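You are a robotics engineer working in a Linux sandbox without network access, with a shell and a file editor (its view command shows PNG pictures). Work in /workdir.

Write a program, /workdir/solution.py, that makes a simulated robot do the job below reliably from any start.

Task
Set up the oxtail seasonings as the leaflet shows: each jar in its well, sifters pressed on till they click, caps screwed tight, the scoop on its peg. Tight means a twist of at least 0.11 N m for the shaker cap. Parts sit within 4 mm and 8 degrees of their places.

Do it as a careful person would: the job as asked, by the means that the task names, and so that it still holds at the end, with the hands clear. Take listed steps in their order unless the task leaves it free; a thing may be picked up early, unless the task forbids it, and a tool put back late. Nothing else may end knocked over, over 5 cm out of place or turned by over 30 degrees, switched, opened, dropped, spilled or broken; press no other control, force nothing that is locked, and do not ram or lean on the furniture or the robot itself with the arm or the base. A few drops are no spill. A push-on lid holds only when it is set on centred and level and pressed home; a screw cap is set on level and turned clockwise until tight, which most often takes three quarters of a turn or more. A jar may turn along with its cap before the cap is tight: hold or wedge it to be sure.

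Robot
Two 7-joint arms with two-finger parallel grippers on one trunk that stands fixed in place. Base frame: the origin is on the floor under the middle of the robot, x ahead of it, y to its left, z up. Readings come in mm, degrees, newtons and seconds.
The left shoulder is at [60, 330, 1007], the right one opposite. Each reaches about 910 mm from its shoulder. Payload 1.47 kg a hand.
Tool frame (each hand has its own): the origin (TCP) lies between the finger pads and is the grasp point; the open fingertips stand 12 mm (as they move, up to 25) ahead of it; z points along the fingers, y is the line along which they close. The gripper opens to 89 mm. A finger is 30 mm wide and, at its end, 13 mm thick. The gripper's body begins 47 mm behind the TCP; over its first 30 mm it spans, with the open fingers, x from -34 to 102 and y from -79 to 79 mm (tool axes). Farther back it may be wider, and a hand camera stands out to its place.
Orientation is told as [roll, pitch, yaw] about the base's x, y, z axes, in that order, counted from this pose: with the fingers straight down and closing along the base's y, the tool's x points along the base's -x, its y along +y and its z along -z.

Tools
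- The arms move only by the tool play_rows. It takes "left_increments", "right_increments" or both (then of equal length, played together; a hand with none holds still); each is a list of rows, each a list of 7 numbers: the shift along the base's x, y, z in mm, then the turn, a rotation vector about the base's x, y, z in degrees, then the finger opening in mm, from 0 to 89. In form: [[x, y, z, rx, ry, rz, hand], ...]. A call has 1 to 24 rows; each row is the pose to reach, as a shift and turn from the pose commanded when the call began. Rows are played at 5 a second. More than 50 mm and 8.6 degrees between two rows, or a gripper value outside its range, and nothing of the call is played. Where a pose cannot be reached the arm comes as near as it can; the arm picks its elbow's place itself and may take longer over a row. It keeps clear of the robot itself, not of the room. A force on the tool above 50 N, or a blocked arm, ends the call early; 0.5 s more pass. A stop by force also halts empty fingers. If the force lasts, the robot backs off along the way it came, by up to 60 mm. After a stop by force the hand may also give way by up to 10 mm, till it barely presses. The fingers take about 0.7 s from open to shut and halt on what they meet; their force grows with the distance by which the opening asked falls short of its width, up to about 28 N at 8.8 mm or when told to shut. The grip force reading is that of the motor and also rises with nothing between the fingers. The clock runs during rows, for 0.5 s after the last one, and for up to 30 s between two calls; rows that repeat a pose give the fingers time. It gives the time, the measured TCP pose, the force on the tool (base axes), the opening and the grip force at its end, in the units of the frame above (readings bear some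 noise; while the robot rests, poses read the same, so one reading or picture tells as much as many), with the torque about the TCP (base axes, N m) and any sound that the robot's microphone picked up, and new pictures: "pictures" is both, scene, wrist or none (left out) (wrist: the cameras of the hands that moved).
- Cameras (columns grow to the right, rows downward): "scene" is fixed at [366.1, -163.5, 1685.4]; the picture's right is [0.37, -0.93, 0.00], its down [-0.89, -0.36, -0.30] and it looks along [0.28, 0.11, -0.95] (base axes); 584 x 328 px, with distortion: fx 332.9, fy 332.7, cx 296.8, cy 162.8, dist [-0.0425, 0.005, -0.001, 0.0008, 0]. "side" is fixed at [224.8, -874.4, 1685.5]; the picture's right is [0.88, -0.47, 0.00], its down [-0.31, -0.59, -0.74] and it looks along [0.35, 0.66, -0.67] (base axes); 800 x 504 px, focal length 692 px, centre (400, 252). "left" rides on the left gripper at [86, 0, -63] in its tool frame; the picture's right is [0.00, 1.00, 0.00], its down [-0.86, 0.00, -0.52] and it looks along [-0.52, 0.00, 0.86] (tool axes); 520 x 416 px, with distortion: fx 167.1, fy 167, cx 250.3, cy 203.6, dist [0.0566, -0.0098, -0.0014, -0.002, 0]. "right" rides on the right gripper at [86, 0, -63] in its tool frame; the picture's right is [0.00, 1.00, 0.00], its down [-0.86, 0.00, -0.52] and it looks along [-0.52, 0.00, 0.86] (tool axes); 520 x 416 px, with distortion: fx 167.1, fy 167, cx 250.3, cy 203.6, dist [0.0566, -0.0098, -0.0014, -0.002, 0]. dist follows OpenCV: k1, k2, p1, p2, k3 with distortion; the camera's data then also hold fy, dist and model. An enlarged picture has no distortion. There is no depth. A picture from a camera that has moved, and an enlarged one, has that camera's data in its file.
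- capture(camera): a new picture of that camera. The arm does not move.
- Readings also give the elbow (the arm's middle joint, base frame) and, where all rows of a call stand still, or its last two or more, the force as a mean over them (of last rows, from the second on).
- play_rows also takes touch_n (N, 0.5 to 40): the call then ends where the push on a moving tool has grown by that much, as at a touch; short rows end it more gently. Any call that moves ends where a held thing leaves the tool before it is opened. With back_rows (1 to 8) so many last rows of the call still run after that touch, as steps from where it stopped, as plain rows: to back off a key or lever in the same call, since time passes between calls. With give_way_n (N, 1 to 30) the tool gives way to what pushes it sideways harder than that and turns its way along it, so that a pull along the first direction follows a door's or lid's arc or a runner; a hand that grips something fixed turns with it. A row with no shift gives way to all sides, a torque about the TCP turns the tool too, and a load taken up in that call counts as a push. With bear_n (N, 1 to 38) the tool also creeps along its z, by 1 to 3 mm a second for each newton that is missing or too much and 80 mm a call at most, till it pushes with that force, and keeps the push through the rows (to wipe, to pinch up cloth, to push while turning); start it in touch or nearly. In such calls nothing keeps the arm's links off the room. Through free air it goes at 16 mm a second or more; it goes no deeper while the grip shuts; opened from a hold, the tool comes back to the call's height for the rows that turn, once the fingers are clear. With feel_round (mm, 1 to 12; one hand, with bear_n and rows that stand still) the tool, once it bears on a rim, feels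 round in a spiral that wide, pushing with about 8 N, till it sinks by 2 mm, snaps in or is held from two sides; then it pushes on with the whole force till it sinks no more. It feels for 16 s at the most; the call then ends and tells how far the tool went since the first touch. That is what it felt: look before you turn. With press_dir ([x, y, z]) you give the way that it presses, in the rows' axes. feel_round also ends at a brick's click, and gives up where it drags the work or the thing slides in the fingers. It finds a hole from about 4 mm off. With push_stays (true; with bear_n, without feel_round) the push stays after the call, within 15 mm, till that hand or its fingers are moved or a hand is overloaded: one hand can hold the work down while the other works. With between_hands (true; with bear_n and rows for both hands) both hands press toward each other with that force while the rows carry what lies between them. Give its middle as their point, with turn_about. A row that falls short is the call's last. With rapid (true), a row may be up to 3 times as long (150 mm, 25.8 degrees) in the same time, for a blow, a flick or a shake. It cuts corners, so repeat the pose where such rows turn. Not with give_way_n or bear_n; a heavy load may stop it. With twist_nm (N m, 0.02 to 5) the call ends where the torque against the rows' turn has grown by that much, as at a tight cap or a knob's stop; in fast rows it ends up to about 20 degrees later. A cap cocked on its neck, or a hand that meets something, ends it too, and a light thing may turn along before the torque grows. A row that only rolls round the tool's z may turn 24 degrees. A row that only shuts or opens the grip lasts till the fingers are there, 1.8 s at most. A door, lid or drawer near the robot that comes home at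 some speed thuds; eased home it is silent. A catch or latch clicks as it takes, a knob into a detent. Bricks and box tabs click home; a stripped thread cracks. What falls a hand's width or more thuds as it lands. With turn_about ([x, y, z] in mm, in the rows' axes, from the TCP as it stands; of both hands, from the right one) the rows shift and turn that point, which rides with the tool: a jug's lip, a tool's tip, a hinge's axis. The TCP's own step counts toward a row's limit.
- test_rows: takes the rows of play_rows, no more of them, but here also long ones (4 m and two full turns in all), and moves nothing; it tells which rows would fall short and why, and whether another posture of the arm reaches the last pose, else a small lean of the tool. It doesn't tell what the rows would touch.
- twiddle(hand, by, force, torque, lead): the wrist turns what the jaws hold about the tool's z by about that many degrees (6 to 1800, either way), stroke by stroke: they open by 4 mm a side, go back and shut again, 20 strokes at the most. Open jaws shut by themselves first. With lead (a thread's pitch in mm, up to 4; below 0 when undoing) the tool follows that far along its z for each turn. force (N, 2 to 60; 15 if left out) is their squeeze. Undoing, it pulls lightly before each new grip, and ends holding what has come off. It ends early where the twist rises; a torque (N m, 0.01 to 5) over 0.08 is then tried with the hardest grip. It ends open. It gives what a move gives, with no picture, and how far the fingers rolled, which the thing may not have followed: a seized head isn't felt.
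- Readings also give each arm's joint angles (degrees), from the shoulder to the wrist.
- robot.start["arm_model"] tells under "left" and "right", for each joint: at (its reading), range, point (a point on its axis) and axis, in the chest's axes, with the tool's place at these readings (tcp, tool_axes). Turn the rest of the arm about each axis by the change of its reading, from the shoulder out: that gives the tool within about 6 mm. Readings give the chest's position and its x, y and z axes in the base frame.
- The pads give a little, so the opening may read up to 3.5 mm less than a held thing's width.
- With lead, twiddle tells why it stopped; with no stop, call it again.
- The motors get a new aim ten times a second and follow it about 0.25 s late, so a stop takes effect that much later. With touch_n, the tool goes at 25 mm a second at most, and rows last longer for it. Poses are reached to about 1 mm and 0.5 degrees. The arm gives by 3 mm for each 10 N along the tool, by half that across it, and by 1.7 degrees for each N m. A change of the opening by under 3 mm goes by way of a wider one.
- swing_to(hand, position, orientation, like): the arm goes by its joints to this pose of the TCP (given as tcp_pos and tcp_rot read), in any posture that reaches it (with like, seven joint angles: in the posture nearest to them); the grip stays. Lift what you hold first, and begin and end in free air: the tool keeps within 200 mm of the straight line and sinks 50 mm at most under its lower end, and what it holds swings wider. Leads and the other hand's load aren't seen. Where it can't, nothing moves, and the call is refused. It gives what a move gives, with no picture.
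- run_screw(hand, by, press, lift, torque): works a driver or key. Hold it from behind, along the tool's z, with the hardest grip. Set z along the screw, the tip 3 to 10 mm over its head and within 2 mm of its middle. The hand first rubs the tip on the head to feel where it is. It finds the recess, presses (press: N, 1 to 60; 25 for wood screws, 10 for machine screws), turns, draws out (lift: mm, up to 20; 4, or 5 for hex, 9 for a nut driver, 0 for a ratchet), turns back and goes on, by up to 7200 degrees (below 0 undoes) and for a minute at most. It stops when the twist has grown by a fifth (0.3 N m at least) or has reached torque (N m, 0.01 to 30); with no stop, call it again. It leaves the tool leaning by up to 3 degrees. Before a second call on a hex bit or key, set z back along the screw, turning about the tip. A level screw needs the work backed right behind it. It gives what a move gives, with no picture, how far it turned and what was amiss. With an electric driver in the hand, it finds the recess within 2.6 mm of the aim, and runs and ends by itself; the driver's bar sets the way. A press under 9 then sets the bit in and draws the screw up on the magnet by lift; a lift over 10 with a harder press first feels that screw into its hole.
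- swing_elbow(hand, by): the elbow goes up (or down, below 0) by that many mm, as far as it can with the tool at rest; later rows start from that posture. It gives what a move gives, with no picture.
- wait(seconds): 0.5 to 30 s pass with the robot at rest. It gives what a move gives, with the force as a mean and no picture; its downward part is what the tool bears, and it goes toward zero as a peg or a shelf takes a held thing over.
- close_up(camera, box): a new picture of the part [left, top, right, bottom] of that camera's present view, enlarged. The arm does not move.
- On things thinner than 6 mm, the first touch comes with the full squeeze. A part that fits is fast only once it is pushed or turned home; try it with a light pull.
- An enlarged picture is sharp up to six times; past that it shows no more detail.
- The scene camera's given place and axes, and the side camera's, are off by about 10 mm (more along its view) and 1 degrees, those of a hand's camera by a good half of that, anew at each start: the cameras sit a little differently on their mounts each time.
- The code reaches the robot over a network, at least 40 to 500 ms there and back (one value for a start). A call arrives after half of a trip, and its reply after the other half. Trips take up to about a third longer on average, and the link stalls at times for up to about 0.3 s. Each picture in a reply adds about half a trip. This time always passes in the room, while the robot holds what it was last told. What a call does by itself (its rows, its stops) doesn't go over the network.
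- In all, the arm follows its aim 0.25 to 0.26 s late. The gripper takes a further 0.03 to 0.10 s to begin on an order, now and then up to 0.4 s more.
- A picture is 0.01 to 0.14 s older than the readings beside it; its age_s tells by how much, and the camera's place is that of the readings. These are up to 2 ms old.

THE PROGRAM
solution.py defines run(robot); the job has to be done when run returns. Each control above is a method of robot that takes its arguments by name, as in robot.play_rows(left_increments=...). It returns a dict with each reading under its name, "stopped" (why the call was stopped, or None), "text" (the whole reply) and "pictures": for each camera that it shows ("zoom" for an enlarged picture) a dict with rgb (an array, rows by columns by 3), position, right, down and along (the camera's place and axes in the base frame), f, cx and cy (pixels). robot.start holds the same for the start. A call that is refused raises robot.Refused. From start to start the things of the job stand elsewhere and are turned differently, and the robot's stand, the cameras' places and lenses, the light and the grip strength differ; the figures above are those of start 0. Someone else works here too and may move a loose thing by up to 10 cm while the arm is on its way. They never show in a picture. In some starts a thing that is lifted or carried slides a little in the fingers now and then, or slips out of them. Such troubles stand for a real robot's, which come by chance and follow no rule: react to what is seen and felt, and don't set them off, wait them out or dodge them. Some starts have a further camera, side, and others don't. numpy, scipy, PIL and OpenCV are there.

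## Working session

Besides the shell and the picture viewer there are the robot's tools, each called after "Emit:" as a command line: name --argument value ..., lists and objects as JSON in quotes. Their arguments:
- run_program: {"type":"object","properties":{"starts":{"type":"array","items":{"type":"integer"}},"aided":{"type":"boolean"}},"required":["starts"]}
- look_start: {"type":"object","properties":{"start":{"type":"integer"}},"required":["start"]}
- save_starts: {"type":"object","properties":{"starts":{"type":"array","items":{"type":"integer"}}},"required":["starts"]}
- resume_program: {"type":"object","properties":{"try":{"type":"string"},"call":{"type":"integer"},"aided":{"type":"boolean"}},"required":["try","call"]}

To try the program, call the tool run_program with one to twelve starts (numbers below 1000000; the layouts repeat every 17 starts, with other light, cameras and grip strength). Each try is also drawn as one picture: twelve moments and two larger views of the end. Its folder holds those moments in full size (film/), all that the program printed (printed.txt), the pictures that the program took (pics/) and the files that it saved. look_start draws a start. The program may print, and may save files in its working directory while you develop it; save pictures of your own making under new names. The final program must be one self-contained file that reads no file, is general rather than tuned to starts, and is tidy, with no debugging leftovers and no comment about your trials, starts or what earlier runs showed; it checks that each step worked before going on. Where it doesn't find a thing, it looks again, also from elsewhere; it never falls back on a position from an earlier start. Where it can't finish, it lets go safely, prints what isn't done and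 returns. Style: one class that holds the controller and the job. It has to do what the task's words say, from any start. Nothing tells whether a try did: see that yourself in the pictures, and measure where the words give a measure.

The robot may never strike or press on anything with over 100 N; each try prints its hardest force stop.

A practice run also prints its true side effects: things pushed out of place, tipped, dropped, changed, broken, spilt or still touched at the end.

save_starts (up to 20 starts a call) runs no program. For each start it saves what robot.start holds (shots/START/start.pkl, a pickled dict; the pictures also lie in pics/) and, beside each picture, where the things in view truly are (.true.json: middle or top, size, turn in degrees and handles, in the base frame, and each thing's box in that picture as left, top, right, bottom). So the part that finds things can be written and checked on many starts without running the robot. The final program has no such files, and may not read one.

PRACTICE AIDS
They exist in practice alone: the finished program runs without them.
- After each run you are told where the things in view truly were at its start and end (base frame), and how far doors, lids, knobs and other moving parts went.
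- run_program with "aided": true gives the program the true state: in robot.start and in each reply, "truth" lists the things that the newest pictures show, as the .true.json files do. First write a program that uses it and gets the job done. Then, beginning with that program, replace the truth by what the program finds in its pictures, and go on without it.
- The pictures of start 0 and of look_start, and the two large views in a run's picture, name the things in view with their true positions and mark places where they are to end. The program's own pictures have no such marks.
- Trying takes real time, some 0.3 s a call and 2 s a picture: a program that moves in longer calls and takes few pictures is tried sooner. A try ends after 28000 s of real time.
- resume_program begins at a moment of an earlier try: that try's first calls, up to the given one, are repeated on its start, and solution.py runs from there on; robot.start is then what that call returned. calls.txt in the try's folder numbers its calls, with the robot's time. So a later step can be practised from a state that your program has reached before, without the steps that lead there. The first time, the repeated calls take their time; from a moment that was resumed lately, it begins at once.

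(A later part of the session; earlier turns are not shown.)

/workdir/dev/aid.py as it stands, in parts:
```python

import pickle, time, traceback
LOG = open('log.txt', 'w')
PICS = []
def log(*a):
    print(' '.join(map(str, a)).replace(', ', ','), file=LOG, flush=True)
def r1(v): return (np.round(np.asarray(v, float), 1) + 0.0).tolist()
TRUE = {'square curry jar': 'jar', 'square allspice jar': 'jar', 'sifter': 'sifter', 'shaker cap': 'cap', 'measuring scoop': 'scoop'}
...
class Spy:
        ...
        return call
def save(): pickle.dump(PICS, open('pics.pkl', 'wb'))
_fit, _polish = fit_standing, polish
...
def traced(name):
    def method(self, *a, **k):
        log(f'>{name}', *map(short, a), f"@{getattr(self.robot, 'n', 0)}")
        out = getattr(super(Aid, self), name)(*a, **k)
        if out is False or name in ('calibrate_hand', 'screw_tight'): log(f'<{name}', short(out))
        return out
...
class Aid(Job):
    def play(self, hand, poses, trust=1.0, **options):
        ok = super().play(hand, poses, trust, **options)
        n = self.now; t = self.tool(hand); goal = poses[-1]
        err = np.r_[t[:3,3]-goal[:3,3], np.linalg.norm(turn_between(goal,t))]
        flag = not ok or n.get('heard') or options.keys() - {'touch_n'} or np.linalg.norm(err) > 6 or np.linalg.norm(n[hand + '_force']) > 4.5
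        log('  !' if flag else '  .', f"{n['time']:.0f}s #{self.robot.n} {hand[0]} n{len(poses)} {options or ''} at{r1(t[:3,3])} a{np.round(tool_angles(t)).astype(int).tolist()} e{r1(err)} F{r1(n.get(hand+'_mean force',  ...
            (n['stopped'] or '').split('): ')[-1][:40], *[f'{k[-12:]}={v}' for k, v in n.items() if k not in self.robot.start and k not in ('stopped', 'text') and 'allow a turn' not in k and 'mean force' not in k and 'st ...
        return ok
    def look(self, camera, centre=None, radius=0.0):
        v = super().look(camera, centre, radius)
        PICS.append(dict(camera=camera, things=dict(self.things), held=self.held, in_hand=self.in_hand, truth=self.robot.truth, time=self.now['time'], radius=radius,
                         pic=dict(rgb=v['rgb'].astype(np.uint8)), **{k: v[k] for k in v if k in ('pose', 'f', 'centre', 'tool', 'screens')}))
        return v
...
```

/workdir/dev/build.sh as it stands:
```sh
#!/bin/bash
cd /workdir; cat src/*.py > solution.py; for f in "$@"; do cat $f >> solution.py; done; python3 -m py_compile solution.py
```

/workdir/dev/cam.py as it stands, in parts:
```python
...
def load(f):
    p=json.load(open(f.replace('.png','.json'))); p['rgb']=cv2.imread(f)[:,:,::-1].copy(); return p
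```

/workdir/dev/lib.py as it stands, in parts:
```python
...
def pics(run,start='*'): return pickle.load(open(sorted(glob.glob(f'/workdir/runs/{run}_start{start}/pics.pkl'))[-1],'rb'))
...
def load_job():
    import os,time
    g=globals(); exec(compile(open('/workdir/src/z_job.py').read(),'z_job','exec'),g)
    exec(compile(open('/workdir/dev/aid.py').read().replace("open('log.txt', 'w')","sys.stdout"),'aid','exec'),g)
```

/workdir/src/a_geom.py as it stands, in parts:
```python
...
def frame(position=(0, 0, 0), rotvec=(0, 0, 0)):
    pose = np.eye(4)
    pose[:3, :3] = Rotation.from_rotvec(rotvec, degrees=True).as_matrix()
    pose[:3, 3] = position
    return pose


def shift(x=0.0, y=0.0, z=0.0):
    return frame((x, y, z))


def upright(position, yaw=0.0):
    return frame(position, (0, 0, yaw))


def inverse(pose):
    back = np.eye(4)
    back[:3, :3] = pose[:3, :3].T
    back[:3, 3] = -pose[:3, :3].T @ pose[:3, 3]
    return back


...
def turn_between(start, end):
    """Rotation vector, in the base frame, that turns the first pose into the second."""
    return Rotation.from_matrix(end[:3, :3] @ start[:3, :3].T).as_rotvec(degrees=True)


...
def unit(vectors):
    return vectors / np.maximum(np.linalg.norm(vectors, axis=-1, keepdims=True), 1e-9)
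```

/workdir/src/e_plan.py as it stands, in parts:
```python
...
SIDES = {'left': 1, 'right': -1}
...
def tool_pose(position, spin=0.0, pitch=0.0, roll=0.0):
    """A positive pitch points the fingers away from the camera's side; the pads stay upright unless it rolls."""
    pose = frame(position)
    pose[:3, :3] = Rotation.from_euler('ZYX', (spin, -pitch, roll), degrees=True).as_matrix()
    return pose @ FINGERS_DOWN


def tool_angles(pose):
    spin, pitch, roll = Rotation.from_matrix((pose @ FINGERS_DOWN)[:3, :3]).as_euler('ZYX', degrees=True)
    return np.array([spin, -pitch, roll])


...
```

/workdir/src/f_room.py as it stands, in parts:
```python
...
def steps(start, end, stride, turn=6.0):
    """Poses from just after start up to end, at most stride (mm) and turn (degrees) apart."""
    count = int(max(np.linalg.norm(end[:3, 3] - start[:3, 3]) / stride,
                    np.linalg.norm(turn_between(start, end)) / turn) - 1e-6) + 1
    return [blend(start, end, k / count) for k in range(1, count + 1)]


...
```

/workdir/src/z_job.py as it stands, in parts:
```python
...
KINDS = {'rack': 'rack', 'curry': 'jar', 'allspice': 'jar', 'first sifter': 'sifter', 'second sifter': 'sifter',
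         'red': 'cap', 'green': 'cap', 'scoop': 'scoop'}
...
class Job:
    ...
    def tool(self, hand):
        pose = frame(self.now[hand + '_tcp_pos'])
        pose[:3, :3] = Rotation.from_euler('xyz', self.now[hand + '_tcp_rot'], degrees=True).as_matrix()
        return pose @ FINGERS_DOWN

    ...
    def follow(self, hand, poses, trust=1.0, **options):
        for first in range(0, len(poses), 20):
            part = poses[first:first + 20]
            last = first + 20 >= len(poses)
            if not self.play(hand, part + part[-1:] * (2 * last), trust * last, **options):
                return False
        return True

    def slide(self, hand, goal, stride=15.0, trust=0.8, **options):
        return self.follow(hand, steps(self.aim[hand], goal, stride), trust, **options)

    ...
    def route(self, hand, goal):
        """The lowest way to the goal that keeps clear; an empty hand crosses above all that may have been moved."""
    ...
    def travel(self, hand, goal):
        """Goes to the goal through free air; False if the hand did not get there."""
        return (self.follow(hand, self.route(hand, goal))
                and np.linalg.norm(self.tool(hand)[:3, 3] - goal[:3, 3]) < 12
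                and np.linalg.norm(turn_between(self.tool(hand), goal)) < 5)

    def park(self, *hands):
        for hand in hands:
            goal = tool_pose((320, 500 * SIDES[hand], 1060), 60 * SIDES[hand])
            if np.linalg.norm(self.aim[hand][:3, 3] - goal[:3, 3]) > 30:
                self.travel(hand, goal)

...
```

View /workdir/tmp/a.png

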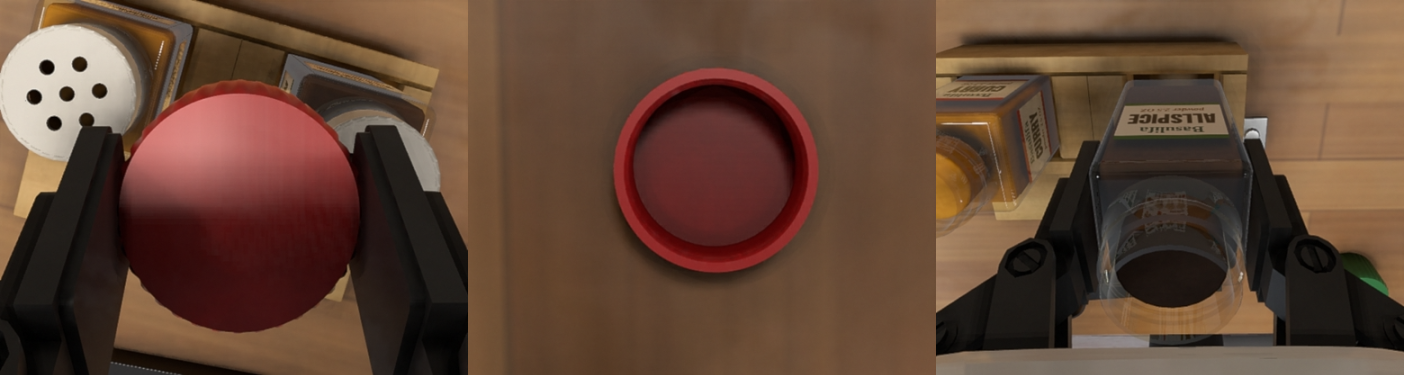

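```bash
cd /workdir; python3 - <<'E'
import re
s=open('dev/aid.py').read()
s=s.replace("""        log(f'>{name}', *map(short, a), f"@{getattr(self.robot, 'n', 0)}")
""","""        log(f'>{name}', *map(short, a), f"@{getattr(self.robot, 'n', 0)}")
        STATES[(name, getattr(self.robot, 'n', 0))] = copy.deepcopy(({k: v for k, v in self.__dict__.items() if k not in ('robot', 'now', 'lenses')}, a))
""")
s=s.replace("import pickle, time, traceback","import copy, pickle, time, traceback\nSTATES = {}")
s=s.replace("def save(): pickle.dump(PICS, open('pics.pkl', 'wb'))","""def save(): pickle.dump(PICS, open('pics.pkl', 'wb')); pickle.dump(STATES, open('states.pkl', 'wb'))
def resumed(robot, number, state=None):
    spy = Spy(robot); now = robot.start
    spy.start = pickle.load(open(f'/workdir/shots/{number}/start.pkl', 'rb'))
    job = Aid(spy); job.now = now; job.aim = {h: job.tool(h) for h in SIDES}
    job.__dict__.update(state or {})
    return job
def true_of(truth, name, near):
    return min((t for t in truth if TRUE.get(t['name']) == KINDS[name]), key=lambda t: np.linalg.norm(near - np.array(t['centre'])))""")
s=s.replace("""w{n[hand+'_width']}",""","""w{n[hand+'_width']} j{np.round(n[hand+'_joint angles'][:3]).astype(int).tolist()}",""")
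open('dev/aid.py','w').write(s)
E
cat > dev/e4.py <<'E'
def run(robot):
    A = pickle.load(open('/workdir/runs/018_start1/pics.pkl', 'rb'))[33]
    j = resumed(robot, 1, dict(things=A['things'], held='red', in_hand=A['in_hand'])); h = 'left'; j.opening[h] = 0.0
    j.look(h)
    def truth(name): return true_of(j.robot.truth, name, np.array([721, 103, 860.]))
    u = unit((j.shoulder[h] - (721, 103, 0)) * (1, 1, 0)); axis = np.cross(Z, u)
    for dx, dy in ((1.5, 0), (-1.5, 0), (0, 1.5), (0, -1.5), (2, 2), (-2, -2), (-2, 2), (2, -2)):
        cap = truth('red'); s = truth('first sifter')
        foot = upright(np.array(cap['centre']) - 11.4 * Z, tool_angles(j.tool(h))[0])
        j.in_hand = inverse(j.tool(h)) @ foot
        P = upright(np.array(s['centre']) + (dx, dy, 4.5), 180)
        def at(sl, tilt, height): return frame(P[:3, 3] + sl * u + height * Z, axis * tilt) @ upright((0, 0, 0), 180) @ inverse(j.in_hand)
        log('TRY', dx, dy, cap['centre'], cap['tilt'], s['centre'])
        j.slide(h, at(3.5, 8, 12)); j.slide(h, at(3.5, 8, 6))
        j.slide(h, at(3.5, 8, -5), 2.0, touch_n=2)
        t = j.robot.truth; log('   touch', truth('red')['centre'], truth('red')['tilt'], truth('first sifter')['centre'])
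        z = (j.tool(h) @ j.in_hand)[2, 3] - P[2, 3]
        j.follow(h, steps(j.aim[h], at(3.5, 8, z - 2), 1) + steps(at(3.5, 8, z - 2), at(-2, 8, z - 5), 0.7), 0.0)
        log('   slid', z, truth('red')['centre'], truth('red')['tilt'], truth('first sifter')['centre'])
        j.follow(h, steps(j.aim[h], at(0, 0, z - 7), 2, 2.0), 0.0)
        j.slide(h, at(0, 0, -22), 3.0, touch_n=4)
        log('   END', r1((j.tool(h) @ j.in_hand)[2, 3] - P[2, 3]), truth('red')['centre'], truth('red')['tilt'], truth('first sifter')['centre'])
        j.slide(h, shift(z=30) @ j.aim[h], 6.0); j.slide(h, at(0, 0, 20))
E
dev/build.sh dev/aid.py dev/e4.py
```

```text
(no output)
```

Emit:
resume_program --try "018_start1" --call 124 --aided true

```text
start 1: the program ran to its end; ended at 485 s after 77 calls; force stops 0; side effects: none; picture: runs/019_start1/film.png
truly, at the start (base frame, mm): square curry jar middle [575.0, 53.0, 790.0], turned 82.0 degrees; square allspice jar middle [606.0, 275.0, 790.0], turned 136.0 degrees; measuring scoop middle [802.0, -16.0, 749.0], turned -65.0 degrees; sifter middle [565.0, 166.0, 744.0], turned -21.0 degrees; shaker cap middle [612.0, -79.0, 751.0], turned -174.0 degrees; sifter middle [553.0, -155.0, 744.0], turned -39.0 degrees; shaker cap middle [699.0, 227.0, 751.0], turned -120.0 degrees; large curried oxtail piece middle [586.0, -424.0, 761.0], turned 131.0 degrees; large curried oxtail piece middle [654.0, -425.0, 761.0], turned -70.0 degrees
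truly, at the end (base frame, mm): square curry jar middle [634.0, 166.0, 768.0], turned -43.0 degrees; square allspice jar middle [721.0, 17.0, 798.0], turned 180.0 degrees; measuring scoop middle [802.0, -16.0, 749.0], turned -65.0 degrees; sifter middle [721.0, 17.0, 847.0], turned 19.0 degrees; shaker cap middle [841.0, 110.0, 751.0], turned -28.0 degrees; sifter middle [721.0, 106.0, 752.0], turned 117.0 degrees; shaker cap middle [699.0, 227.0, 751.0], turned -120.0 degrees; small curried oxtail piece middle [583.0, -498.0, 761.0], turned -70.0 degrees; large curried oxtail piece middle [586.0, -424.0, 761.0], turned 131.0 degrees; large curried oxtail piece middle [587.0, -575.0, 761.0], turned 64.0 degrees; butcher tray middle [620.0, -500.0, 747.0], turned -90.0 degrees
```

```bash
cd /workdir; ls runs | tail -1; grep -v "^  \." runs/019*/log.txt | cut -c1-170
```

```text
019_start1
TRY 1.5 0 [724.0,106.0,882.0] 0 [721.0,104.0,847.0]
  ! 312s #4 l n8 {'touch_n': 2} at[711.9,106.6,877.7] a[-180,-12,4] e[0.0,0.3,3.3,0.2] F[0.7,-0.5,1.0] T[0.02,0.01,-0.01] w46.1 j[47,46,-41] the force on the tool changed
   touch [718.0,105.0,861.0] 8 [721.0,105.0,847.0]
   slid -1.63223407797841 [722.0,104.0,856.0] 8 [723.0,104.0,847.0]
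  ! 319s #7 l n7 {'touch_n': 4} at[718.4,104.2,864.5] a[-180,-4,1] e[-0.5,0.3,6.4,0.2] F[-0.3,0.2,0.2] T[-0.01,0.0,-0.03] w46.1 j[40,55,-38] the force on the tool changed
   END -15.6 [722.0,104.0,847.0] 0 [722.0,104.0,847.0]
TRY -1.5 0 [723.0,104.0,883.0] 0 [723.0,104.0,882.0]
   touch [717.0,106.0,893.0] 8 [717.0,106.0,892.0]
   slid -5.022614128012151 [722.0,103.0,888.0] 8 [722.0,103.0,888.0]
   END -22.3 [722.0,103.0,875.0] 0 [722.0,103.0,875.0]
TRY 0 1.5 [721.0,104.0,917.0] 1 [721.0,104.0,916.0]
   touch [717.0,106.0,928.0] 8 [717.0,106.0,928.0]
   slid -3.555529102887249 [721.0,105.0,923.0] 8 [721.0,105.0,922.0]
   END -22.6 [721.0,106.0,909.0] 1 [721.0,106.0,909.0]
TRY 0 -1.5 [720.0,106.0,951.0] 1 [721.0,17.0,847.0]
  ! 359s #26 l n10  at[716.5,41.0,901.8] a[-178,-12,0] e[6.1,23.1,10.1,3.7] F[-2.3,23.1,11.1] T[1.27,0.1,0.18] w48.7 j[48,53,-41]  truth=[{'name': 'square curry jar','cen
  ! 361s #27 l n4  at[721.2,31.9,916.9] a[-179,-14,1] e[10.8,14.0,31.2,3.5] F[-2.3,34.0,28.7] T[0.0,0.03,0.03] w11.9 j[48,52,-40] the held thing left the tool; the comman
  ! 362s #28 l n20 {'touch_n': 2} at[722.1,31.5,919.1] a[-179,-13,2] e[10.3,11.8,38.9,2.1] F[0.3,-0.1,0.8] T[0.0,0.0,-0.01] w0.0 j[47,52,-40] the force on the tool change
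   touch [699.0,227.0,751.0] 0 [721.0,17.0,846.0]
   slid 39.71209674111492 [841.0,110.0,751.0] 180 [721.0,17.0,846.0]
  ! 376s #32 l n21 {'touch_n': 4} at[715.3,17.7,876.5] a[180,-4,1] e[-2.2,2.2,18.1,0.7] F[0.1,0.5,1.3] T[0.01,0.01,-0.02] w0.0 j[38,64,-35] the force on the tool changed 
   END -3.9 [841.0,110.0,751.0] 180 [721.0,17.0,847.0]
TRY 2 2 [841.0,110.0,751.0] 180 [721.0,17.0,847.0]
   touch [841.0,110.0,751.0] 180 [721.0,17.0,847.0]
   slid -5.527330944143841 [841.0,110.0,751.0] 180 [721.0,17.0,847.0]
   END -22.3 [841.0,110.0,751.0] 180 [721.0,17.0,847.0]
TRY -2 -2 [841.0,110.0,751.0] 180 [721.0,17.0,847.0]
   touch [841.0,110.0,751.0] 180 [721.0,17.0,847.0]
   slid -5.124640439159975 [841.0,110.0,751.0] 180 [721.0,17.0,847.0]
  ! 417s #47 l n20  at[464.2,-166.1,1123.0] a[180,-7,1] e[-8.2,2.4,-6.0,1.8] F[-0.2,-0.9,-0.8] T[-0.01,0.02,-0.02] w0.0 j[59,44,-22]   the arm can=row 17 (row 17: the arm
  ! 418s #48 l n5  at[464.7,-164.7,1122.9] a[180,-6,1] e[-12.2,5.3,-9.3,2.4] F[-0.6,-1.1,-0.6] T[0.05,-0.01,0.01] w0.0 j[58,46,-21]   the arm can=row 2 (row 2: the arm is
  ! 420s #49 l n6 {'touch_n': 4} at[465.1,-163.8,1113.0] a[180,-6,1] e[-11.8,6.2,-9.3,2.1] F[0.3,-0.4,0.2] T[0.02,0.03,0.01] w0.0 j[60,41,-19]  truth=[{'name': 'square cu
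   END -23.5 [841.0,110.0,751.0] 180 [721.0,17.0,847.0]
  ! 422s #50 l n7  at[464.0,-164.0,1126.5] a[180,-6,2] e[-3.5,1.0,-18.4,0.9] F[0.1,-0.7,0.0] T[-0.03,0.02,0.03] w0.0 j[56,47,-17]   the arm can=row 3 (row 3: the arm is s
  ! 423s #51 l n5  at[463.9,-163.8,1126.5] a[180,-6,2] e[-13.0,6.2,-37.8,2.5] F[-0.4,0.3,-0.2] T[0.02,-0.01,0.01] w0.0 j[56,47,-17]   the arm can=row 1 (row 1: the arm is
TRY -2 2 [841.0,110.0,751.0] 180 [721.0,17.0,847.0]
  ! 426s #52 l n16  at[305.5,-227.8,1195.9] a[-180,-13,4] e[14.9,9.9,-13.6,0.4] F[-0.3,0.3,0.5] T[0.02,-0.02,0.01] w0.0 j[76,40,-18]   the arm can=row 13 (row 13: the arm
  ! 427s #53 l n4  at[298.8,-230.1,1196.0] a[-180,-13,4] e[8.2,7.6,-7.5,0.4] F[0.0,-0.6,-0.1] T[0.01,0.02,0.0] w0.0 j[76,41,-18]   the arm can=row 2 (row 2: the arm is st
   touch [841.0,110.0,751.0] 180 [721.0,17.0,847.0]
   slid -5.082841576220403 [841.0,110.0,751.0] 180 [721.0,17.0,847.0]
  ! 434s #56 l n20  at[297.5,-238.5,1186.7] a[-179,-13,4] e[-27.4,11.0,-25.0,4.8] F[-0.6,0.5,-0.1] T[0.02,-0.02,-0.04] w0.0 j[76,43,-18]   the arm can=row 2 (row 2: the a
  ! 436s #57 l n14  at[299.0,-237.7,1187.0] a[-180,-13,4] e[-43.4,17.8,-39.3,7.8] F[0.5,-0.4,0.5] T[0.0,-0.02,0.0] w0.0 j[76,43,-18]   the arm can=row 3 (row 3: the arm i
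  ! 438s #58 l n6 {'touch_n': 4} at[298.7,-237.4,1177.9] a[-180,-13,4] e[-43.7,18.1,-38.5,7.8] F[0.2,-0.3,0.2] T[-0.02,-0.01,-0.02] w0.0 j[79,33,-17]  truth=[{'name': 'sq
   END -21.6 [841.0,110.0,751.0] 180 [721.0,17.0,847.0]
  ! 439s #59 l n7  at[299.2,-236.8,1188.3] a[-180,-13,4] e[-8.2,4.2,-27.3,1.6] F[-0.4,1.1,-0.3] T[0.01,0.02,-0.03] w0.0 j[75,43,-15]   the arm can=row 3 (row 3: the arm i
  ! 440s #60 l n8  at[299.1,-236.5,1188.7] a[-180,-13,4] e[-43.3,19.0,-69.7,7.4] F[-0.2,0.1,-0.7] T[0.0,0.01,0.01] w0.0 j[75,42,-15]   the arm can=row 1 (row 1: the arm i
TRY 2 -2 [841.0,110.0,751.0] 180 [721.0,17.0,847.0]
  ! 442s #61 l n16  at[265.2,-247.3,1197.1] a[-179,-15,5] e[144.6,61.2,-55.1,6.0] F[0.5,-0.6,0.4] T[0.0,0.01,-0.02] w0.0 j[81,39,-17]   the arm can=row 3 (row 3: the arm 
  ! 443s #62 l n11  at[252.8,-250.0,1200.0] a[-179,-15,5] e[132.2,58.5,-46.2,5.5] F[0.0,0.3,0.7] T[0.03,0.01,-0.02] w0.0 j[82,41,-17]   the arm can=row 2 (row 2: the arm 
  ! 445s #63 l n20 {'touch_n': 2} at[243.9,-253.2,1199.9] a[-179,-16,6] e[52.8,24.1,-18.0,2.1] F[0.1,0.1,-0.8] T[-0.02,0.07,0.03] w0.0 j[84,40,-19]   the arm can=row 6 (r
  ! 447s #64 l n20 {'touch_n': 2} at[232.1,-257.2,1200.3] a[-179,-16,6] e[76.3,35.7,-26.2,3.2] F[0.2,0.0,0.3] T[-0.01,0.0,-0.01] w0.0 j[85,39,-19]   the arm can=row 7 (ro
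  ! 449s #65 l n22 {'touch_n': 2} at[224.2,-259.7,1202.3] a[-179,-17,6] e[103.6,48.8,-32.9,4.0] F[0.0,0.0,-0.1] T[0.02,0.03,0.01] w0.0 j[87,39,-20]   the arm can=row 6 (r
   touch [841.0,110.0,751.0] 180 [721.0,17.0,847.0]
  ! 454s #66 l n20  at[207.4,-267.4,1193.3] a[-179,-17,6] e[20.2,9.7,-7.1,0.8] F[-0.3,-0.6,0.2] T[0.03,0.01,0.02] w0.0 j[92,36,-24]  truth=[{'name': 'square curry jar','c
  ! 459s #67 l n20  at[191.7,-275.6,1184.9] a[-180,-18,6] e[20.7,9.2,-7.1,1.0] F[-0.8,-0.2,0.4] T[0.02,0.02,0.01] w0.0 j[94,36,-24]  truth=[{'name': 'square curry jar','c
  ! 464s #68 l n20  at[175.5,-282.8,1175.8] a[-180,-18,7] e[20.8,9.6,-7.7,0.9] F[-0.5,-0.6,-0.1] T[0.02,0.0,0.02] w0.0 j[97,35,-24]  truth=[{'name': 'square curry jar','c
  ! 468s #69 l n20  at[158.7,-290.4,1168.1] a[-180,-19,6] e[20.2,9.7,-7.0,1.1] F[-1.1,0.0,-0.4] T[0.01,-0.01,0.03] w0.0 j[98,37,-24]  truth=[{'name': 'square curry jar','
  ! 473s #70 l n20  at[143.0,-297.8,1160.2] a[-180,-19,7] e[20.8,9.9,-6.5,1.0] F[-0.6,-0.9,-0.9] T[0.02,0.04,-0.01] w0.0 j[100,37,-24]  truth=[{'name': 'square curry jar'
  ! 477s #71 l n13  at[145.8,-301.9,1156.6] a[-180,-19,7] e[20.0,8.4,-6.2,1.0] F[-0.1,0.3,-0.3] T[-0.01,0.0,-0.04] w0.0 j[99,39,-23]  truth=[{'name': 'square curry jar','
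   slid -72.35750618705185 [841.0,110.0,751.0] 180 [721.0,17.0,847.0]
  ! 479s #72 l n20  at[154.2,-301.8,1163.3] a[-179,-18,7] e[2.3,17.5,-28.0,2.0] F[0.3,-0.5,0.2] T[0.03,-0.01,-0.03] w0.0 j[95,44,-22]   the arm can=row 7 (row 7: the arm 
  ! 480s #73 l n20  at[156.2,-300.7,1163.9] a[-179,-18,7] e[-21.8,27.5,-55.9,5.8] F[1.4,0.5,0.1] T[0.03,0.02,0.03] w0.0 j[95,44,-22]   the arm can=row 3 (row 3: the arm i
  ! 482s #74 l n3  at[157.2,-300.3,1164.9] a[-179,-18,7] e[-22.1,28.4,-56.3,5.6] F[0.1,-0.1,0.1] T[-0.01,0.02,0.01] w0.0 j[94,44,-22]  truth=[{'name': 'square curry jar',
  ! 483s #75 l n22 {'touch_n': 4} at[157.2,-300.2,1165.0] a[-179,-18,7] e[-22.1,28.5,-113.6,5.6] F[0.1,0.0,-0.4] T[0.0,-0.01,0.03] w0.0 j[94,44,-22]   the arm can=row 1 (
   END -100.8 [841.0,110.0,751.0] 180 [721.0,17.0,847.0]
  ! 484s #76 l n7  at[156.6,-299.5,1166.3] a[-179,-18,7] e[-5.0,6.4,-51.4,1.1] F[-0.4,-0.4,0.2] T[-0.03,-0.01,-0.03] w0.0 j[94,44,-22]   the arm can=row 1 (row 1: the arm
  ! 485s #77 l n12  at[156.9,-299.2,1167.0] a[-180,-18,7] e[-22.4,29.5,-153.6,5.6] F[-0.1,-0.3,0.7] T[-0.04,-0.04,-0.04] w0.0 j[94,44,-22]   the arm can=row 1 (row 1: the
```

```bash
cd /workdir; sed -i "s/and 'stopped' not in k\])/and 'stopped' not in k and k != 'truth'])/" dev/aid.py; cat > dev/e4.py <<'E'
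def run(robot):
    A = pickle.load(open('/workdir/runs/018_start1/pics.pkl', 'rb'))[33]
    j = resumed(robot, 1, dict(things=A['things'], held='red', in_hand=A['in_hand'])); h = 'left'; j.opening[h] = 0.0
    j.look(h)
    def truth(name): return true_of(j.robot.truth, name, np.array([721, 103, 860.]))
    u = unit((j.shoulder[h] - (721, 103, 0)) * (1, 1, 0)); axis = np.cross(Z, u)
    for dx, dy in ((-1.5, 0), (0, 1.5), (0, -1.5), (2, 2), (-2, -2), (-2, 2), (2, -2), (0, 3), (0, -3), (3, 0), (-3, 0)):
        cap = truth('red'); s = truth('first sifter')
        if abs(s['centre'][2] - 847) > 1 or abs(s['centre'][1] - 104) > 4 or j.now['left_width'] < 40: break
        foot = upright(np.array(cap['centre']) - 11.4 * Z, tool_angles(j.tool(h))[0])
        j.in_hand = inverse(j.tool(h)) @ foot
        P = upright(np.array(s['centre']) + (dx, dy, 4.5), 180)
        def at(sl, tilt, height): return frame(P[:3, 3] + sl * u + height * Z, axis * tilt) @ upright((0, 0, 0), 180) @ inverse(j.in_hand)
        def st(): return f"{(j.tool(h) @ j.in_hand)[2, 3] - P[2, 3]:.1f} {truth('red')['centre']} {truth('red')['tilt']} {truth('first sifter')['centre']} F{j.now.get('left_mean force', j.now['left_force'])}"
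        log('TRY', dx, dy, st())
        j.slide(h, at(3.5, 8, 12)); j.slide(h, at(3.5, 8, 6))
        j.slide(h, at(3.5, 8, -5), 2.0, touch_n=2)
        log('   touch', st())
        z = max((j.tool(h) @ j.in_hand)[2, 3] - P[2, 3], -2)
        j.follow(h, steps(j.aim[h], at(3.5, 8, z - 2), 1) + steps(at(3.5, 8, z - 2), at(-2, 8, z - 5), 0.7), 0.0)
        log('   slid', st())
        j.follow(h, steps(j.aim[h], at(0, 0, -8), 2, 2.0), 0.0)
        log('   END', st())
        j.slide(h, shift(z=20) @ j.aim[h], 6.0); j.slide(h, at(0, 0, 20))
E
dev/build.sh dev/aid.py dev/e4.py
```

```text
(no output)
```

Emit:
resume_program --try "018_start1" --call 124 --aided true

```text
start 1: the program ran to its end; ended at 461 s after 78 calls; force stops 0; side effects: sh curry cap is still touched; picture: runs/020_start1/film.png
truly, at the start (base frame, mm): square curry jar middle [575.0, 53.0, 790.0], turned 82.0 degrees; square allspice jar middle [606.0, 275.0, 790.0], turned 136.0 degrees; measuring scoop middle [802.0, -16.0, 749.0], turned -65.0 degrees; sifter middle [565.0, 166.0, 744.0], turned -21.0 degrees; shaker cap middle [612.0, -79.0, 751.0], turned -174.0 degrees; sifter middle [553.0, -155.0, 744.0], turned -39.0 degrees; shaker cap middle [699.0, 227.0, 751.0], turned -120.0 degrees; large curried oxtail piece middle [586.0, -424.0, 761.0], turned 131.0 degrees; large curried oxtail piece middle [654.0, -425.0, 761.0], turned -70.0 degrees
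truly, at the end (base frame, mm): square curry jar middle [721.0, 104.0, 798.0], turned 180.0 degrees; square allspice jar middle [721.0, 17.0, 798.0], turned -180.0 degrees; measuring scoop middle [802.0, -16.0, 749.0], turned -65.0 degrees; sifter middle [721.0, 17.0, 847.0], turned 100.0 degrees; shaker cap middle [719.0, 104.0, 883.0], turned -40.0 degrees; sifter middle [721.0, 104.0, 847.0], turned 97.0 degrees; shaker cap middle [699.0, 227.0, 751.0], turned -120.0 degrees; leaflet middle [979.0, 83.0, 873.0], turned -94.0 degrees; small curried oxtail piece middle [583.0, -498.0, 761.0], turned -70.0 degrees; large curried oxtail piece middle [586.0, -424.0, 761.0], turned 131.0 degrees; large curried oxtail piece middle [587.0, -575.0, 761.0], turned 64.0 degrees; butcher tray middle [620.0, -500.0, 747.0], turned -90.0 degrees; large curried oxtail piece middle [654.0, -500.0, 761.0], turned -3.0 degrees
```

```bash
cd /workdir; grep -v "^  [.!]" runs/020*/log.txt | cut -c1-120 | sed 's/\.0//g'
```

```text
TRY -1.5 0 19.1 [724,106,882] 0 [721,104,847] F[-01,07,-0.25]
   touch -0.9 [715,106,862] 8 [721,104,847] F[0.1,0.6,0.3]
   slid -1.4 [720,105,861] 8 [724,104,847] F[-1.16,2.37,5.42]
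   END -0.4 [720,104,862] 1 [723,104,847] F[-1.22,1.29,9.28]
TRY 0 1.5 20.1 [719,104,883] 0 [721,104,847] F[-0.3,-0.29,-08]
   touch -1 [716,106,861] 9 [721,104,847] F[-0.3,-0.1,0.1]
   slid -6.1 [720,105,856] 8 [721,104,847] F[-0.61,-03,0.17]
   END -6.9 [721,106,855] 0 [721,105,847] F[0.16,-0.68,0.17]
TRY 0 -1.5 20.1 [720,105,883] 0 [721,104,847] F[-0.14,02,0.11]
   touch -0.1 [717,104,862] 8 [721,104,847] F[-1.4,0.5,0.3]
   slid -5.4 [722,102,857] 8 [723,102,847] F[-0.32,-05,-0.21]
   END -7.7 [721,102,855] 0 [721,103,847] F[-0.22,0.36,-0.14]
TRY 2 2 20.1 [722,102,883] 0 [721,104,847] F[0.21,0.15,0.25]
   touch 0.3 [717,108,863] 8 [721,104,847] F[0.5,-0.5,0.5]
   slid -5.1 [723,106,858] 8 [724,104,847] F[-0.85,-0.87,0.67]
   END -8.3 [724,105,854] 0 [723,105,847] F[-0.37,-0.47,08]
TRY -2 -2 20.1 [723,105,883] 0 [721,104,847] F[02,03,0.12]
   touch -0.1 [714,104,862] 8 [721,104,847] F[-0.2,-0.1,0]
   slid -0.3 [720,105,862] 8 [725,104,847] F[-1.43,2.86,5.49]
   END -7.9 [718,102,854] 0 [719,103,847] F[0.62,0.31,-0.1]
TRY -2 2 19.1 [719,103,882] 0 [721,104,847] F[07,01,0.23]
   touch -1.8 [714,107,862] 8 [721,104,847] F[-0.4,0,0.3]
   slid -1.5 [720,106,862] 8 [725,104,847] F[-2.3,-1.43,6.13]
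   END -0.7 [720,106,863] 1 [724,104,847] F[-1.38,-1.22,8.55]
TRY 2 -2 21.1 [719,107,884] 0 [721,104,847] F[08,-0.18,0.32]
   touch -5.5 [718,103,858] 8 [720,103,847] F[0.51,0.33,-0.33]
   slid -6.6 [722,102,857] 8 [723,102,848] F[-0.85,0.31,-0.1]
   END -7.4 [722,102,856] 0 [721,103,847] F[-0.54,01,-0.28]
TRY 0 3 20.1 [722,103,883] 0 [721,104,847] F[-0.32,-02,0.35]
   touch -0.5 [716,108,862] 8 [721,104,847] F[-0.6,0.5,0.2]
   slid -1.3 [723,106,862] 8 [726,104,848] F[-1.52,-0.94,5.63]
   END -8.6 [722,108,854] 0 [721,107,847] F[-0.26,-0.43,0.24]
TRY 0 -3 20.1 [721,107,883] 0 [721,104,847] F[05,0.19,-04]
   touch 0.7 [716,103,864] 8 [721,104,847] F[-0.8,0.5,0.1]
   slid 1.6 [722,103,864] 8 [726,104,848] F[-3.16,3.73,83]
   END 0.1 [722,102,863] 1 [724,104,847] F[-2.48,2.31,10.45]
TRY 3 0 20.1 [720,101,883] 1 [721,104,847] F[0.15,0.12,0.13]
   touch -4.6 [720,105,858] 8 [721,104,847] F[-07,-0.41,-0.34]
   slid -7.2 [724,104,856] 8 [725,104,848] F[-0.32,-04,0.14]
   END -9.1 [724,105,854] 1 [723,104,847] F[-0.44,-0.3,0.52]
TRY -3 0 20.1 [724,104,883] 0 [721,104,847] F[-0.12,0.27,-0.14]
   touch -0.5 [714,105,862] 8 [721,104,847] F[-0.6,-0.9,1.8]
   slid -4.7 [719,103,857] 8 [721,103,847] F[-03,0.4,-0.28]
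   END -8.6 [718,103,854] 0 [719,104,847] F[0.32,0.22,-0.25]
```

```bash
cd /workdir; python3 - <<'E'
s=open('dev/e4.py').read()
a=s.index("        j.slide(h, at(3.5, 8, 12))"); b=s.index("        log('   END'")
s=s[:a]+"""        j.slide(h, at(6, 12, 14)); j.slide(h, at(6, 12, 7))
        j.slide(h, at(6, 12, 1.5), 2.0, 0.0, touch_n=2)
        log('   down', st())
        j.slide(h, at(-3.5, 12, 1.5), 2.0, 0.0)
        log('   slid', st())
        j.follow(h, steps(j.aim[h], at(-3.5, 0, -5), 2, 2.0) + steps(at(-3.5, 0, -5), at(0, 0, -8), 2), 0.0)
"""+s[b:]
s=s.replace("(-1.5, 0), (0, 1.5), (0, -1.5), ","")
open('dev/e4.py','w').write(s)
E
dev/build.sh dev/aid.py dev/e4.py
```

```text
(no output)
```

Emit:
resume_program --try "018_start1" --call 124 --aided true

```text
start 1: the program ran to its end; ended at 416 s after 57 calls; force stops 0; side effects: sh curry cap is still touched; picture: runs/021_start1/film.png
truly, at the start (base frame, mm): square curry jar middle [575.0, 53.0, 790.0], turned 82.0 degrees; square allspice jar middle [606.0, 275.0, 790.0], turned 136.0 degrees; measuring scoop middle [802.0, -16.0, 749.0], turned -65.0 degrees; sifter middle [565.0, 166.0, 744.0], turned -21.0 degrees; shaker cap middle [612.0, -79.0, 751.0], turned -174.0 degrees; sifter middle [553.0, -155.0, 744.0], turned -39.0 degrees; shaker cap middle [699.0, 227.0, 751.0], turned -120.0 degrees; large curried oxtail piece middle [586.0, -424.0, 761.0], turned 131.0 degrees; large curried oxtail piece middle [654.0, -425.0, 761.0], turned -70.0 degrees
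truly, at the end (base frame, mm): square curry jar middle [721.0, 104.0, 798.0], turned -180.0 degrees; square allspice jar middle [721.0, 17.0, 798.0], turned -180.0 degrees; measuring scoop middle [802.0, -16.0, 749.0], turned -65.0 degrees; sifter middle [721.0, 17.0, 847.0], turned 100.0 degrees; shaker cap middle [717.0, 105.0, 883.0], turned -40.0 degrees; sifter middle [721.0, 104.0, 847.0], turned 97.0 degrees; shaker cap middle [699.0, 227.0, 751.0], turned -120.0 degrees; leaflet middle [979.0, 83.0, 873.0], turned -94.0 degrees; small curried oxtail piece middle [583.0, -498.0, 761.0], turned -70.0 degrees; large curried oxtail piece middle [586.0, -424.0, 761.0], turned 131.0 degrees; large curried oxtail piece middle [587.0, -575.0, 761.0], turned 64.0 degrees; butcher tray middle [620.0, -500.0, 747.0], turned -90.0 degrees; large curried oxtail piece middle [654.0, -500.0, 761.0], turned -3.0 degrees
```

```bash
cd /workdir; grep -v "^  [.!]" runs/021*/log.txt | cut -c1-120 | sed 's/\.0\([],]\)/\1/g'
```

```text
TRY 2 2 19.1 [724,106,882] 0 [721,104,847] F[-0.01,0.07,-0.25]
   down 1.5 [715,108,864] 12 [721,104,847] F[0.17,-0.06,-0.09]
   slid 1.7 [724,105,864] 12 [726,104,848] F[-0.57,0.12,-0.12]
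   END -7.6 [723,106,855] 0 [722,105,847] F[-0.59,-0.53,-0.35]
TRY -2 -2 19.1 [722,106,882] 0 [720,105,847] F[-0.18,0.02,-0.19]
   down 1.2 [710,105,864] 12 [720,105,847] F[0.07,0.2,-0.31]
   slid 2.5 [719,103,865] 12 [724,104,848] F[-0.33,0.98,1.27]
   END -0.7 [720,102,863] 1 [721,105,847] F[0.69,0.56,8.44]
TRY -2 2 20.1 [718,103,883] 0 [721,105,847] F[-0.15,-0.02,0.3]
   down 1.6 [712,110,864] 12 [721,105,847] F[-0.05,0.18,0]
   slid 1.3 [720,107,864] 12 [722,105,847] F[-0.23,-0.22,0.15]
   END -7.0 [719,107,856] 0 [720,106,847] F[0.1,-0.47,0.39]
TRY 2 -2 20.1 [719,107,883] 1 [721,105,847] F[-0.39,0.07,-0.11]
   down 0.4 [716,105,864] 12 [721,105,847] F[-0.01,0.01,-0.04]
   slid 0.1 [724,102,863] 12 [726,102,848] F[-0.56,0.15,0.2]
   END -9.2 [724,102,854] 1 [723,103,848] F[-0.77,0.46,-0.15]
TRY 0 3 20.1 [722,102,883] 1 [720,104,847] F[-0.24,0.19,0.32]
   down 1.6 [712,110,864] 12 [720,104,847] F[0.4,-0.19,-0.04]
   slid 2.6 [720,107,865] 12 [722,104,847] F[-0.74,0.48,1.07]
   END -0.8 [722,106,862] 1 [720,104,847] F[0.23,-0.71,8.06]
TRY 0 -3 20.1 [720,107,883] 1 [720,104,847] F[0.02,-0.24,0.44]
   down 1.7 [713,103,865] 11 [720,104,847] F[-0.04,0.18,0.07]
   slid 3.4 [721,101,866] 11 [727,103,848] F[-1.21,1.63,3.43]
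   END 0.2 [721,101,864] 1 [724,104,847] F[-2.37,2.36,10.31]
TRY 3 0 20.1 [720,101,883] 1 [720,104,847] F[-0.01,-0.19,-0.12]
   down 0.9 [716,106,864] 11 [720,104,847] F[0.14,0.04,-0.17]
   slid 0.7 [724,103,863] 11 [725,103,848] F[-0.34,0.58,0.23]
   END -8.0 [723,104,855] 1 [722,104,847] F[-0.28,-0.02,-0.03]
TRY -3 0 19.1 [723,104,882] 1 [720,104,847] F[0.14,0.16,-0.17]
   down 1.5 [709,107,864] 11 [720,104,847] F[0.14,-0.23,-0.09]
   slid 2.4 [718,104,865] 11 [720,104,847] F[-0.37,0.27,-0.31]
   END -7.2 [718,104,856] 2 [719,104,847] F[0.72,-0.82,0.51]
```

```bash
cd /workdir
python3 - <<'E'
import pickle,numpy as np
for n in range(17):
    s=pickle.load(open(f'shots/{n}/start.pkl','rb'))
    print(n,*[(np.round(s[h+'_tcp_pos']).astype(int).tolist(),np.round(s[h+'_joint angles'][:3]).astype(int).tolist()) for h in ('left','right')])
E
cat > dev/e5.py <<'E'
def run(robot):
    j = Aid(Spy(robot))
    for h, s in SIDES.items():
        j.park(h)
        for x, y, z, spin, pitch in ((620, 150 * s, 950, 180, -10), (720, -100 * s, 900, 170, -25), (320, 500 * s, 1060, 60 * s, 0), (550, 330 * s, 800, 120 * s, -10), (720, -100 * s, 900, 170, -25)):
            j.travel(h, tool_pose((x, y, z), spin, pitch))
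        p = tool_pose((450, 600 * s, 1040), 100 * s, 0)
        j.travel(h, p)
        try:
            j.now = robot.swing_to(hand=h, position=j.now[h + '_tcp_pos'], orientation=j.now[h + '_tcp_rot'], like=[-35 * s, 20, 0, 100, 0, 80, j.now[h + '_joint angles'][6]])
            log('SWING', j.now['time'], j.now[h + '_joint angles'], j.now[h + '_elbow']); j.aim[h] = j.tool(h)
        except robot.Refused as e: log('refused', e)
        for x, y, z, spin, pitch in ((720, -100 * s, 900, 170, -25), (550, 330 * s, 800, 120 * s, -25), (450, 600 * s, 1040, 100 * s, 0), (720, -100 * s, 900, 170, -25), (320, 500 * s, 1060, 60 * s, 0), (720, -100 * s, 900, 170, -25)):
            path = j.route(h, tool_pose((x, y, z), spin, pitch)); aim = j.aim[h]
            rows = [[float(v) for v in (*(q[:3, 3] - aim[:3, 3]), *turn_between(aim, q), 89)] for q in path[::-3][::-1]]
            r = robot.test_rows(**{h + '_increments': rows}); log('TEST', len(rows), r['text'][:200].replace('\n', '|'), [k for k in r])
            j.travel(h, tool_pose((x, y, z), spin, pitch))
        j.park(h)
E
sed -i 's/(550, 330 \* s, 800,/(550, 330 * s, 890,/g' dev/e5.py; dev/build.sh dev/aid.py dev/e5.py
```

```text
0 ([514, 83, 1061], [6, 8, 24]) ([396, -240, 1060], [75, -40, -43])
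1 ([458, 195, 1067], [66, -16, -41]) ([441, -141, 1019], [83, -17, -51])
2 ([446, 673, 1038], [-28, 8, -15]) ([435, -160, 1065], [85, -23, -50])
3 ([417, 201, 1085], [86, -34, -48]) ([453, -93, 1012], [25, -4, 6])
4 ([414, 206, 1072], [38, -21, -15]) ([423, -188, 1056], [82, -29, -48])
5 ([352, 172, 1098], [52, -30, -17]) ([432, -167, 1076], [84, -24, -49])
6 ([383, 82, 1084], [38, -14, 0]) ([395, -240, 1062], [75, -40, -43])
7 ([443, 135, 1005], [40, -9, -12]) ([322, -633, 1035], [-57, -15, 7])
8 ([329, 626, 1085], [-56, -15, 7]) ([441, -141, 1065], [83, -17, -49])
9 ([439, 146, 1038], [40, -11, -13]) ([418, -198, 1026], [80, -31, -49])
10 ([394, 242, 1054], [82, -45, -46]) ([451, -103, 1046], [30, -5, 0])
11 ([388, 252, 1098], [60, -34, -33]) ([384, -566, 1077], [-47, -15, 9])
12 ([431, 168, 1017], [39, -14, -14]) ([568, -330, 1024], [110, -40, -86])
13 ([570, 227, 990], [124, -37, -94]) ([421, -193, 1060], [82, -30, -48])
14 ([426, 180, 1077], [39, -17, -14]) ([432, -165, 998], [83, -23, -52])
15 ([425, 184, 1034], [39, -17, -15]) ([461, -231, 1010], [90, -33, -63])
16 ([420, 194, 1025], [38, -19, -16]) ([528, -248, 995], [-75, 22, 95])
```

Emit:
run_program --starts '[2]' --aided true

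```text
start 2: the program ran to its end; ended at 174 s after 60 calls; force stops 0; side effects: none; picture: runs/022_start2/film.png
truly, at the start (base frame, mm): square curry jar middle [638.0, 242.0, 790.0], turned -121.0 degrees; square allspice jar middle [728.0, 268.0, 790.0], turned -13.0 degrees; measuring scoop middle [570.0, 51.0, 749.0], turned -86.0 degrees; sifter middle [859.0, -173.0, 744.0], turned -180.0 degrees; shaker cap middle [697.0, -313.0, 751.0], turned 64.0 degrees; sifter middle [605.0, -255.0, 744.0], turned -84.0 degrees; shaker cap middle [571.0, -115.0, 751.0], turned 92.0 degrees; pepper sauce pot middle [595.0, 690.0, 756.0], turned -90.0 degrees; large curried oxtail piece middle [586.0, -424.0, 761.0], turned 131.0 degrees
truly, at the end (base frame, mm): square curry jar middle [638.0, 242.0, 790.0], turned -121.0 degrees; square allspice jar middle [728.0, 268.0, 790.0], turned -13.0 degrees; measuring scoop middle [570.0, 51.0, 749.0], turned -86.0 degrees; sifter middle [859.0, -173.0, 744.0], turned -180.0 degrees; shaker cap middle [697.0, -313.0, 751.0], turned 64.0 degrees; sifter middle [605.0, -255.0, 744.0], turned -84.0 degrees; shaker cap middle [571.0, -115.0, 751.0], turned 92.0 degrees; small curried oxtail piece middle [583.0, -498.0, 761.0], turned -70.0 degrees; large curried oxtail piece middle [587.0, -575.0, 761.0], turned 64.0 degrees; large curried oxtail piece middle [586.0, -424.0, 761.0], turned 131.0 degrees; butcher tray middle [620.0, -500.0, 747.0], turned -90.0 degrees; large curried oxtail piece middle [654.0, -500.0, 761.0], turned -3.0 degrees
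```

```bash
cd /workdir; sed -E 's/ (F|T)\[[^]]*\]//g; s/ w[0-9.]+//; s/ n[0-9]+ //; s/ e\[[^]]*\]//' runs/022*/log.txt | cut -c1-150 | awk '!/^TEST/ || c++<2 || /short by/'
```

```text
  . 5s #1 l at[399.0,608.0,1059.0] a[-111,0,0] j[-24,-8,-14] 
  . 9s #2 l at[349.9,540.2,1059.7] a[130,0,0] j[-9,-26,-22] 
  . 13s #3 l at[320.5,500.0,1059.5] a[60,0,0] j[5,-38,-27] 
  . 17s #4 l at[605.6,167.8,1059.7] a[174,-9,0] j[12,10,6] 
  . 19s #5 l at[619.1,150.3,950.4] a[180,-10,0] j[14,16,6] 
  . 22s #6 l at[719.9,-100.2,899.8] a[170,-25,0] j[33,56,4] 
  . 27s #7 l at[415.4,357.8,1060.4] a[86,-6,0] j[-6,-23,-2] 
  . 29s #8 l at[320.9,500.3,1060.2] a[60,0,0] j[-8,-35,-18] 
  . 33s #9 l at[550.2,329.1,890.2] a[120,-10,0] j[-3,6,0] 
  . 37s #10 l at[719.0,-101.3,901.1] a[170,-25,0] j[40,56,-8] 
  . 42s #11 l at[523.1,410.2,1038.3] a[119,-7,0] j[2,-4,-14] 
  . 44s #12 l at[449.9,602.4,1038.6] a[100,0,0] j[-8,-1,-26] 
SWING 45.5 [-8.5,-0.9,-26.1,106.1,-0.6,74.6,-114.3] [97.1,359.3,1300.5]
TEST 9 every row is in reach ['stopped','text','every row is in reach','truth','pictures']
  . 50s #13 l at[694.5,-36.6,1039.7] a[164,-23,0] j[32,38,-1] 
  . 53s #14 l at[718.9,-98.9,901.5] a[170,-25,0] j[38,56,-4] 
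TEST 5 every row is in reach ['stopped','text','every row is in reach','truth','pictures']
  . 57s #15 l at[549.9,329.7,888.3] a[120,-25,0] j[-25,5,17] 
  . 60s #16 l at[452.4,599.7,1040.9] a[100,0,0] j[-35,-1,1] 
  . 66s #17 l at[693.6,-36.2,1040.9] a[164,-23,0] j[22,39,18] 
  . 69s #18 l at[719.0,-101.2,899.3] a[170,-25,0] j[29,57,14] 
  . 74s #19 l at[413.8,358.8,1061.0] a[86,-6,0] j[-18,-24,7] 
  . 76s #20 l at[319.8,500.6,1061.4] a[60,0,0] j[-20,-34,-10] 
  . 81s #21 l at[692.9,-66.8,1059.9] a[165,-24,0] j[26,44,19] 
  . 83s #22 l at[720.6,-99.2,898.8] a[170,-25,0] j[29,57,14] 
  . 88s #23 l at[413.5,357.7,1060.6] a[86,-6,0] j[-21,-24,10] 
  . 90s #24 l at[319.1,499.4,1061.2] a[60,0,0] j[-23,-33,-7] 
  . 93s #25 r at[319.6,-500.5,1059.9] a[-60,0,0] j[40,-57,-44] 
  . 98s #26 r at[605.3,-166.1,1060.2] a[-174,-9,0] j[47,12,-34] 
  . 100s #27 r at[620.2,-149.9,950.1] a[180,-10,0] j[49,20,-35] 
  . 103s #28 r at[719.8,99.5,899.5] a[170,-25,0] j[43,74,-29] 
  . 108s #29 r at[458.2,-292.2,1060.7] a[-105,-9,0] j[36,-21,-30] 
  . 111s #30 r at[319.3,-498.7,1060.1] a[-60,0,0] j[30,-50,-41] 
  . 115s #31 r at[550.6,-330.8,890.2] a[-120,-10,0] j[36,9,-41] 
  . 119s #32 r at[719.6,99.7,899.2] a[170,-25,0] j[48,72,-44] 
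  . 124s #33 r at[524.7,-407.6,1040.1] a[-124,-7,0] j[53,-9,-61] 
  . 126s #34 r at[450.4,-598.8,1041.0] a[-100,0,0] j[54,-12,-82] 
SWING 128.1 [8.5,-1.9,-42.4,106.4,-1.3,74.6,-113.2] [93.0,-361.3,1303.1]
  . 133s #35 r at[695.3,36.5,1041.3] a[178,-23,0] j[41,43,-14] 
  . 135s #36 r at[719.6,100.6,899.9] a[170,-25,0] j[42,69,-15] 
  . 140s #37 r at[550.6,-331.3,890.1] a[-120,-25,0] j[-14,4,6] 
  . 144s #38 r at[449.0,-600.3,1039.5] a[-100,0,0] j[-25,-1,-9] 
  . 148s #39 r at[695.1,39.0,1040.1] a[178,-22,0] j[29,43,10] 
  . 151s #40 r at[718.7,100.4,900.4] a[170,-25,0] j[38,71,0] 
  . 156s #41 r at[460.2,-291.0,1060.5] a[-105,-9,0] j[0,-17,1] 
  . 159s #42 r at[321.7,-498.7,1060.5] a[-60,0,0] j[-5,-36,-20] 
  . 164s #43 r at[668.7,21.8,1059.0] a[-173,-22,0] j[25,32,12] 
  . 166s #44 r at[720.0,98.9,899.8] a[170,-25,0] j[38,72,3] 
  . 171s #45 r at[459.1,-292.0,1061.1] a[-105,-9,0] j[7,-18,-5] 
  . 174s #46 r at[320.3,-500.4,1059.7] a[-60,0,0] j[4,-38,-26] 
```

```bash
cd /workdir; python3 -c "
import pickle
s=pickle.load(open('shots/2/start.pkl','rb')); print(s['arm_model']['right']['range'],s['arm_model']['right']['axis'][0])"
cat > dev/e5.py <<'E'
def run(robot):
    j = resumed(robot, 2); h = 'right'; j.opening[h] = 0.0
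    log(j.now[h + '_joint angles'], j.now[h + '_elbow'])
    goal = tool_pose((714.7, 103.2, 911), 180.5, -25)
    def test():
        path = j.route(h, goal); aim = j.aim[h]
        rows = [[float(v) for v in (*(q[:3, 3] - aim[:3, 3]), *turn_between(aim, q), 0)] for q in path[::-3][::-1]]
        r = robot.test_rows(**{h + '_increments': rows}); log('TEST', len(rows), r['text'][:500].replace('\n', '|'), [k for k in r])
    test()
    j.travel(h, tool_pose((560, -330, 1000), -150, 0))
    test()
    for like in ([0, 10, 0, 90, 0, 80, j.now[h + '_joint angles'][6]],):
        try:
            j.now = robot.swing_to(hand=h, position=j.now[h + '_tcp_pos'], orientation=j.now[h + '_tcp_rot'], like=like)
            log('SWING', j.now['time'], j.now[h + '_joint angles'], j.now[h + '_elbow'], j.now['text'][:100]); j.aim[h] = j.tool(h)
        except robot.Refused as e: log('refused', e)
    test()
    j.travel(h, goal)
E
dev/build.sh dev/aid.py dev/e5.py
```

```text
[[-175.0, 175.0], [-116.0, 118.0], [-175.0, 175.0], [-3.0, 181.0], [-175.0, 175.0], [-95.0, 178.0], [-175.0, 175.0]] [0.0, 0.0, 1.0]
```

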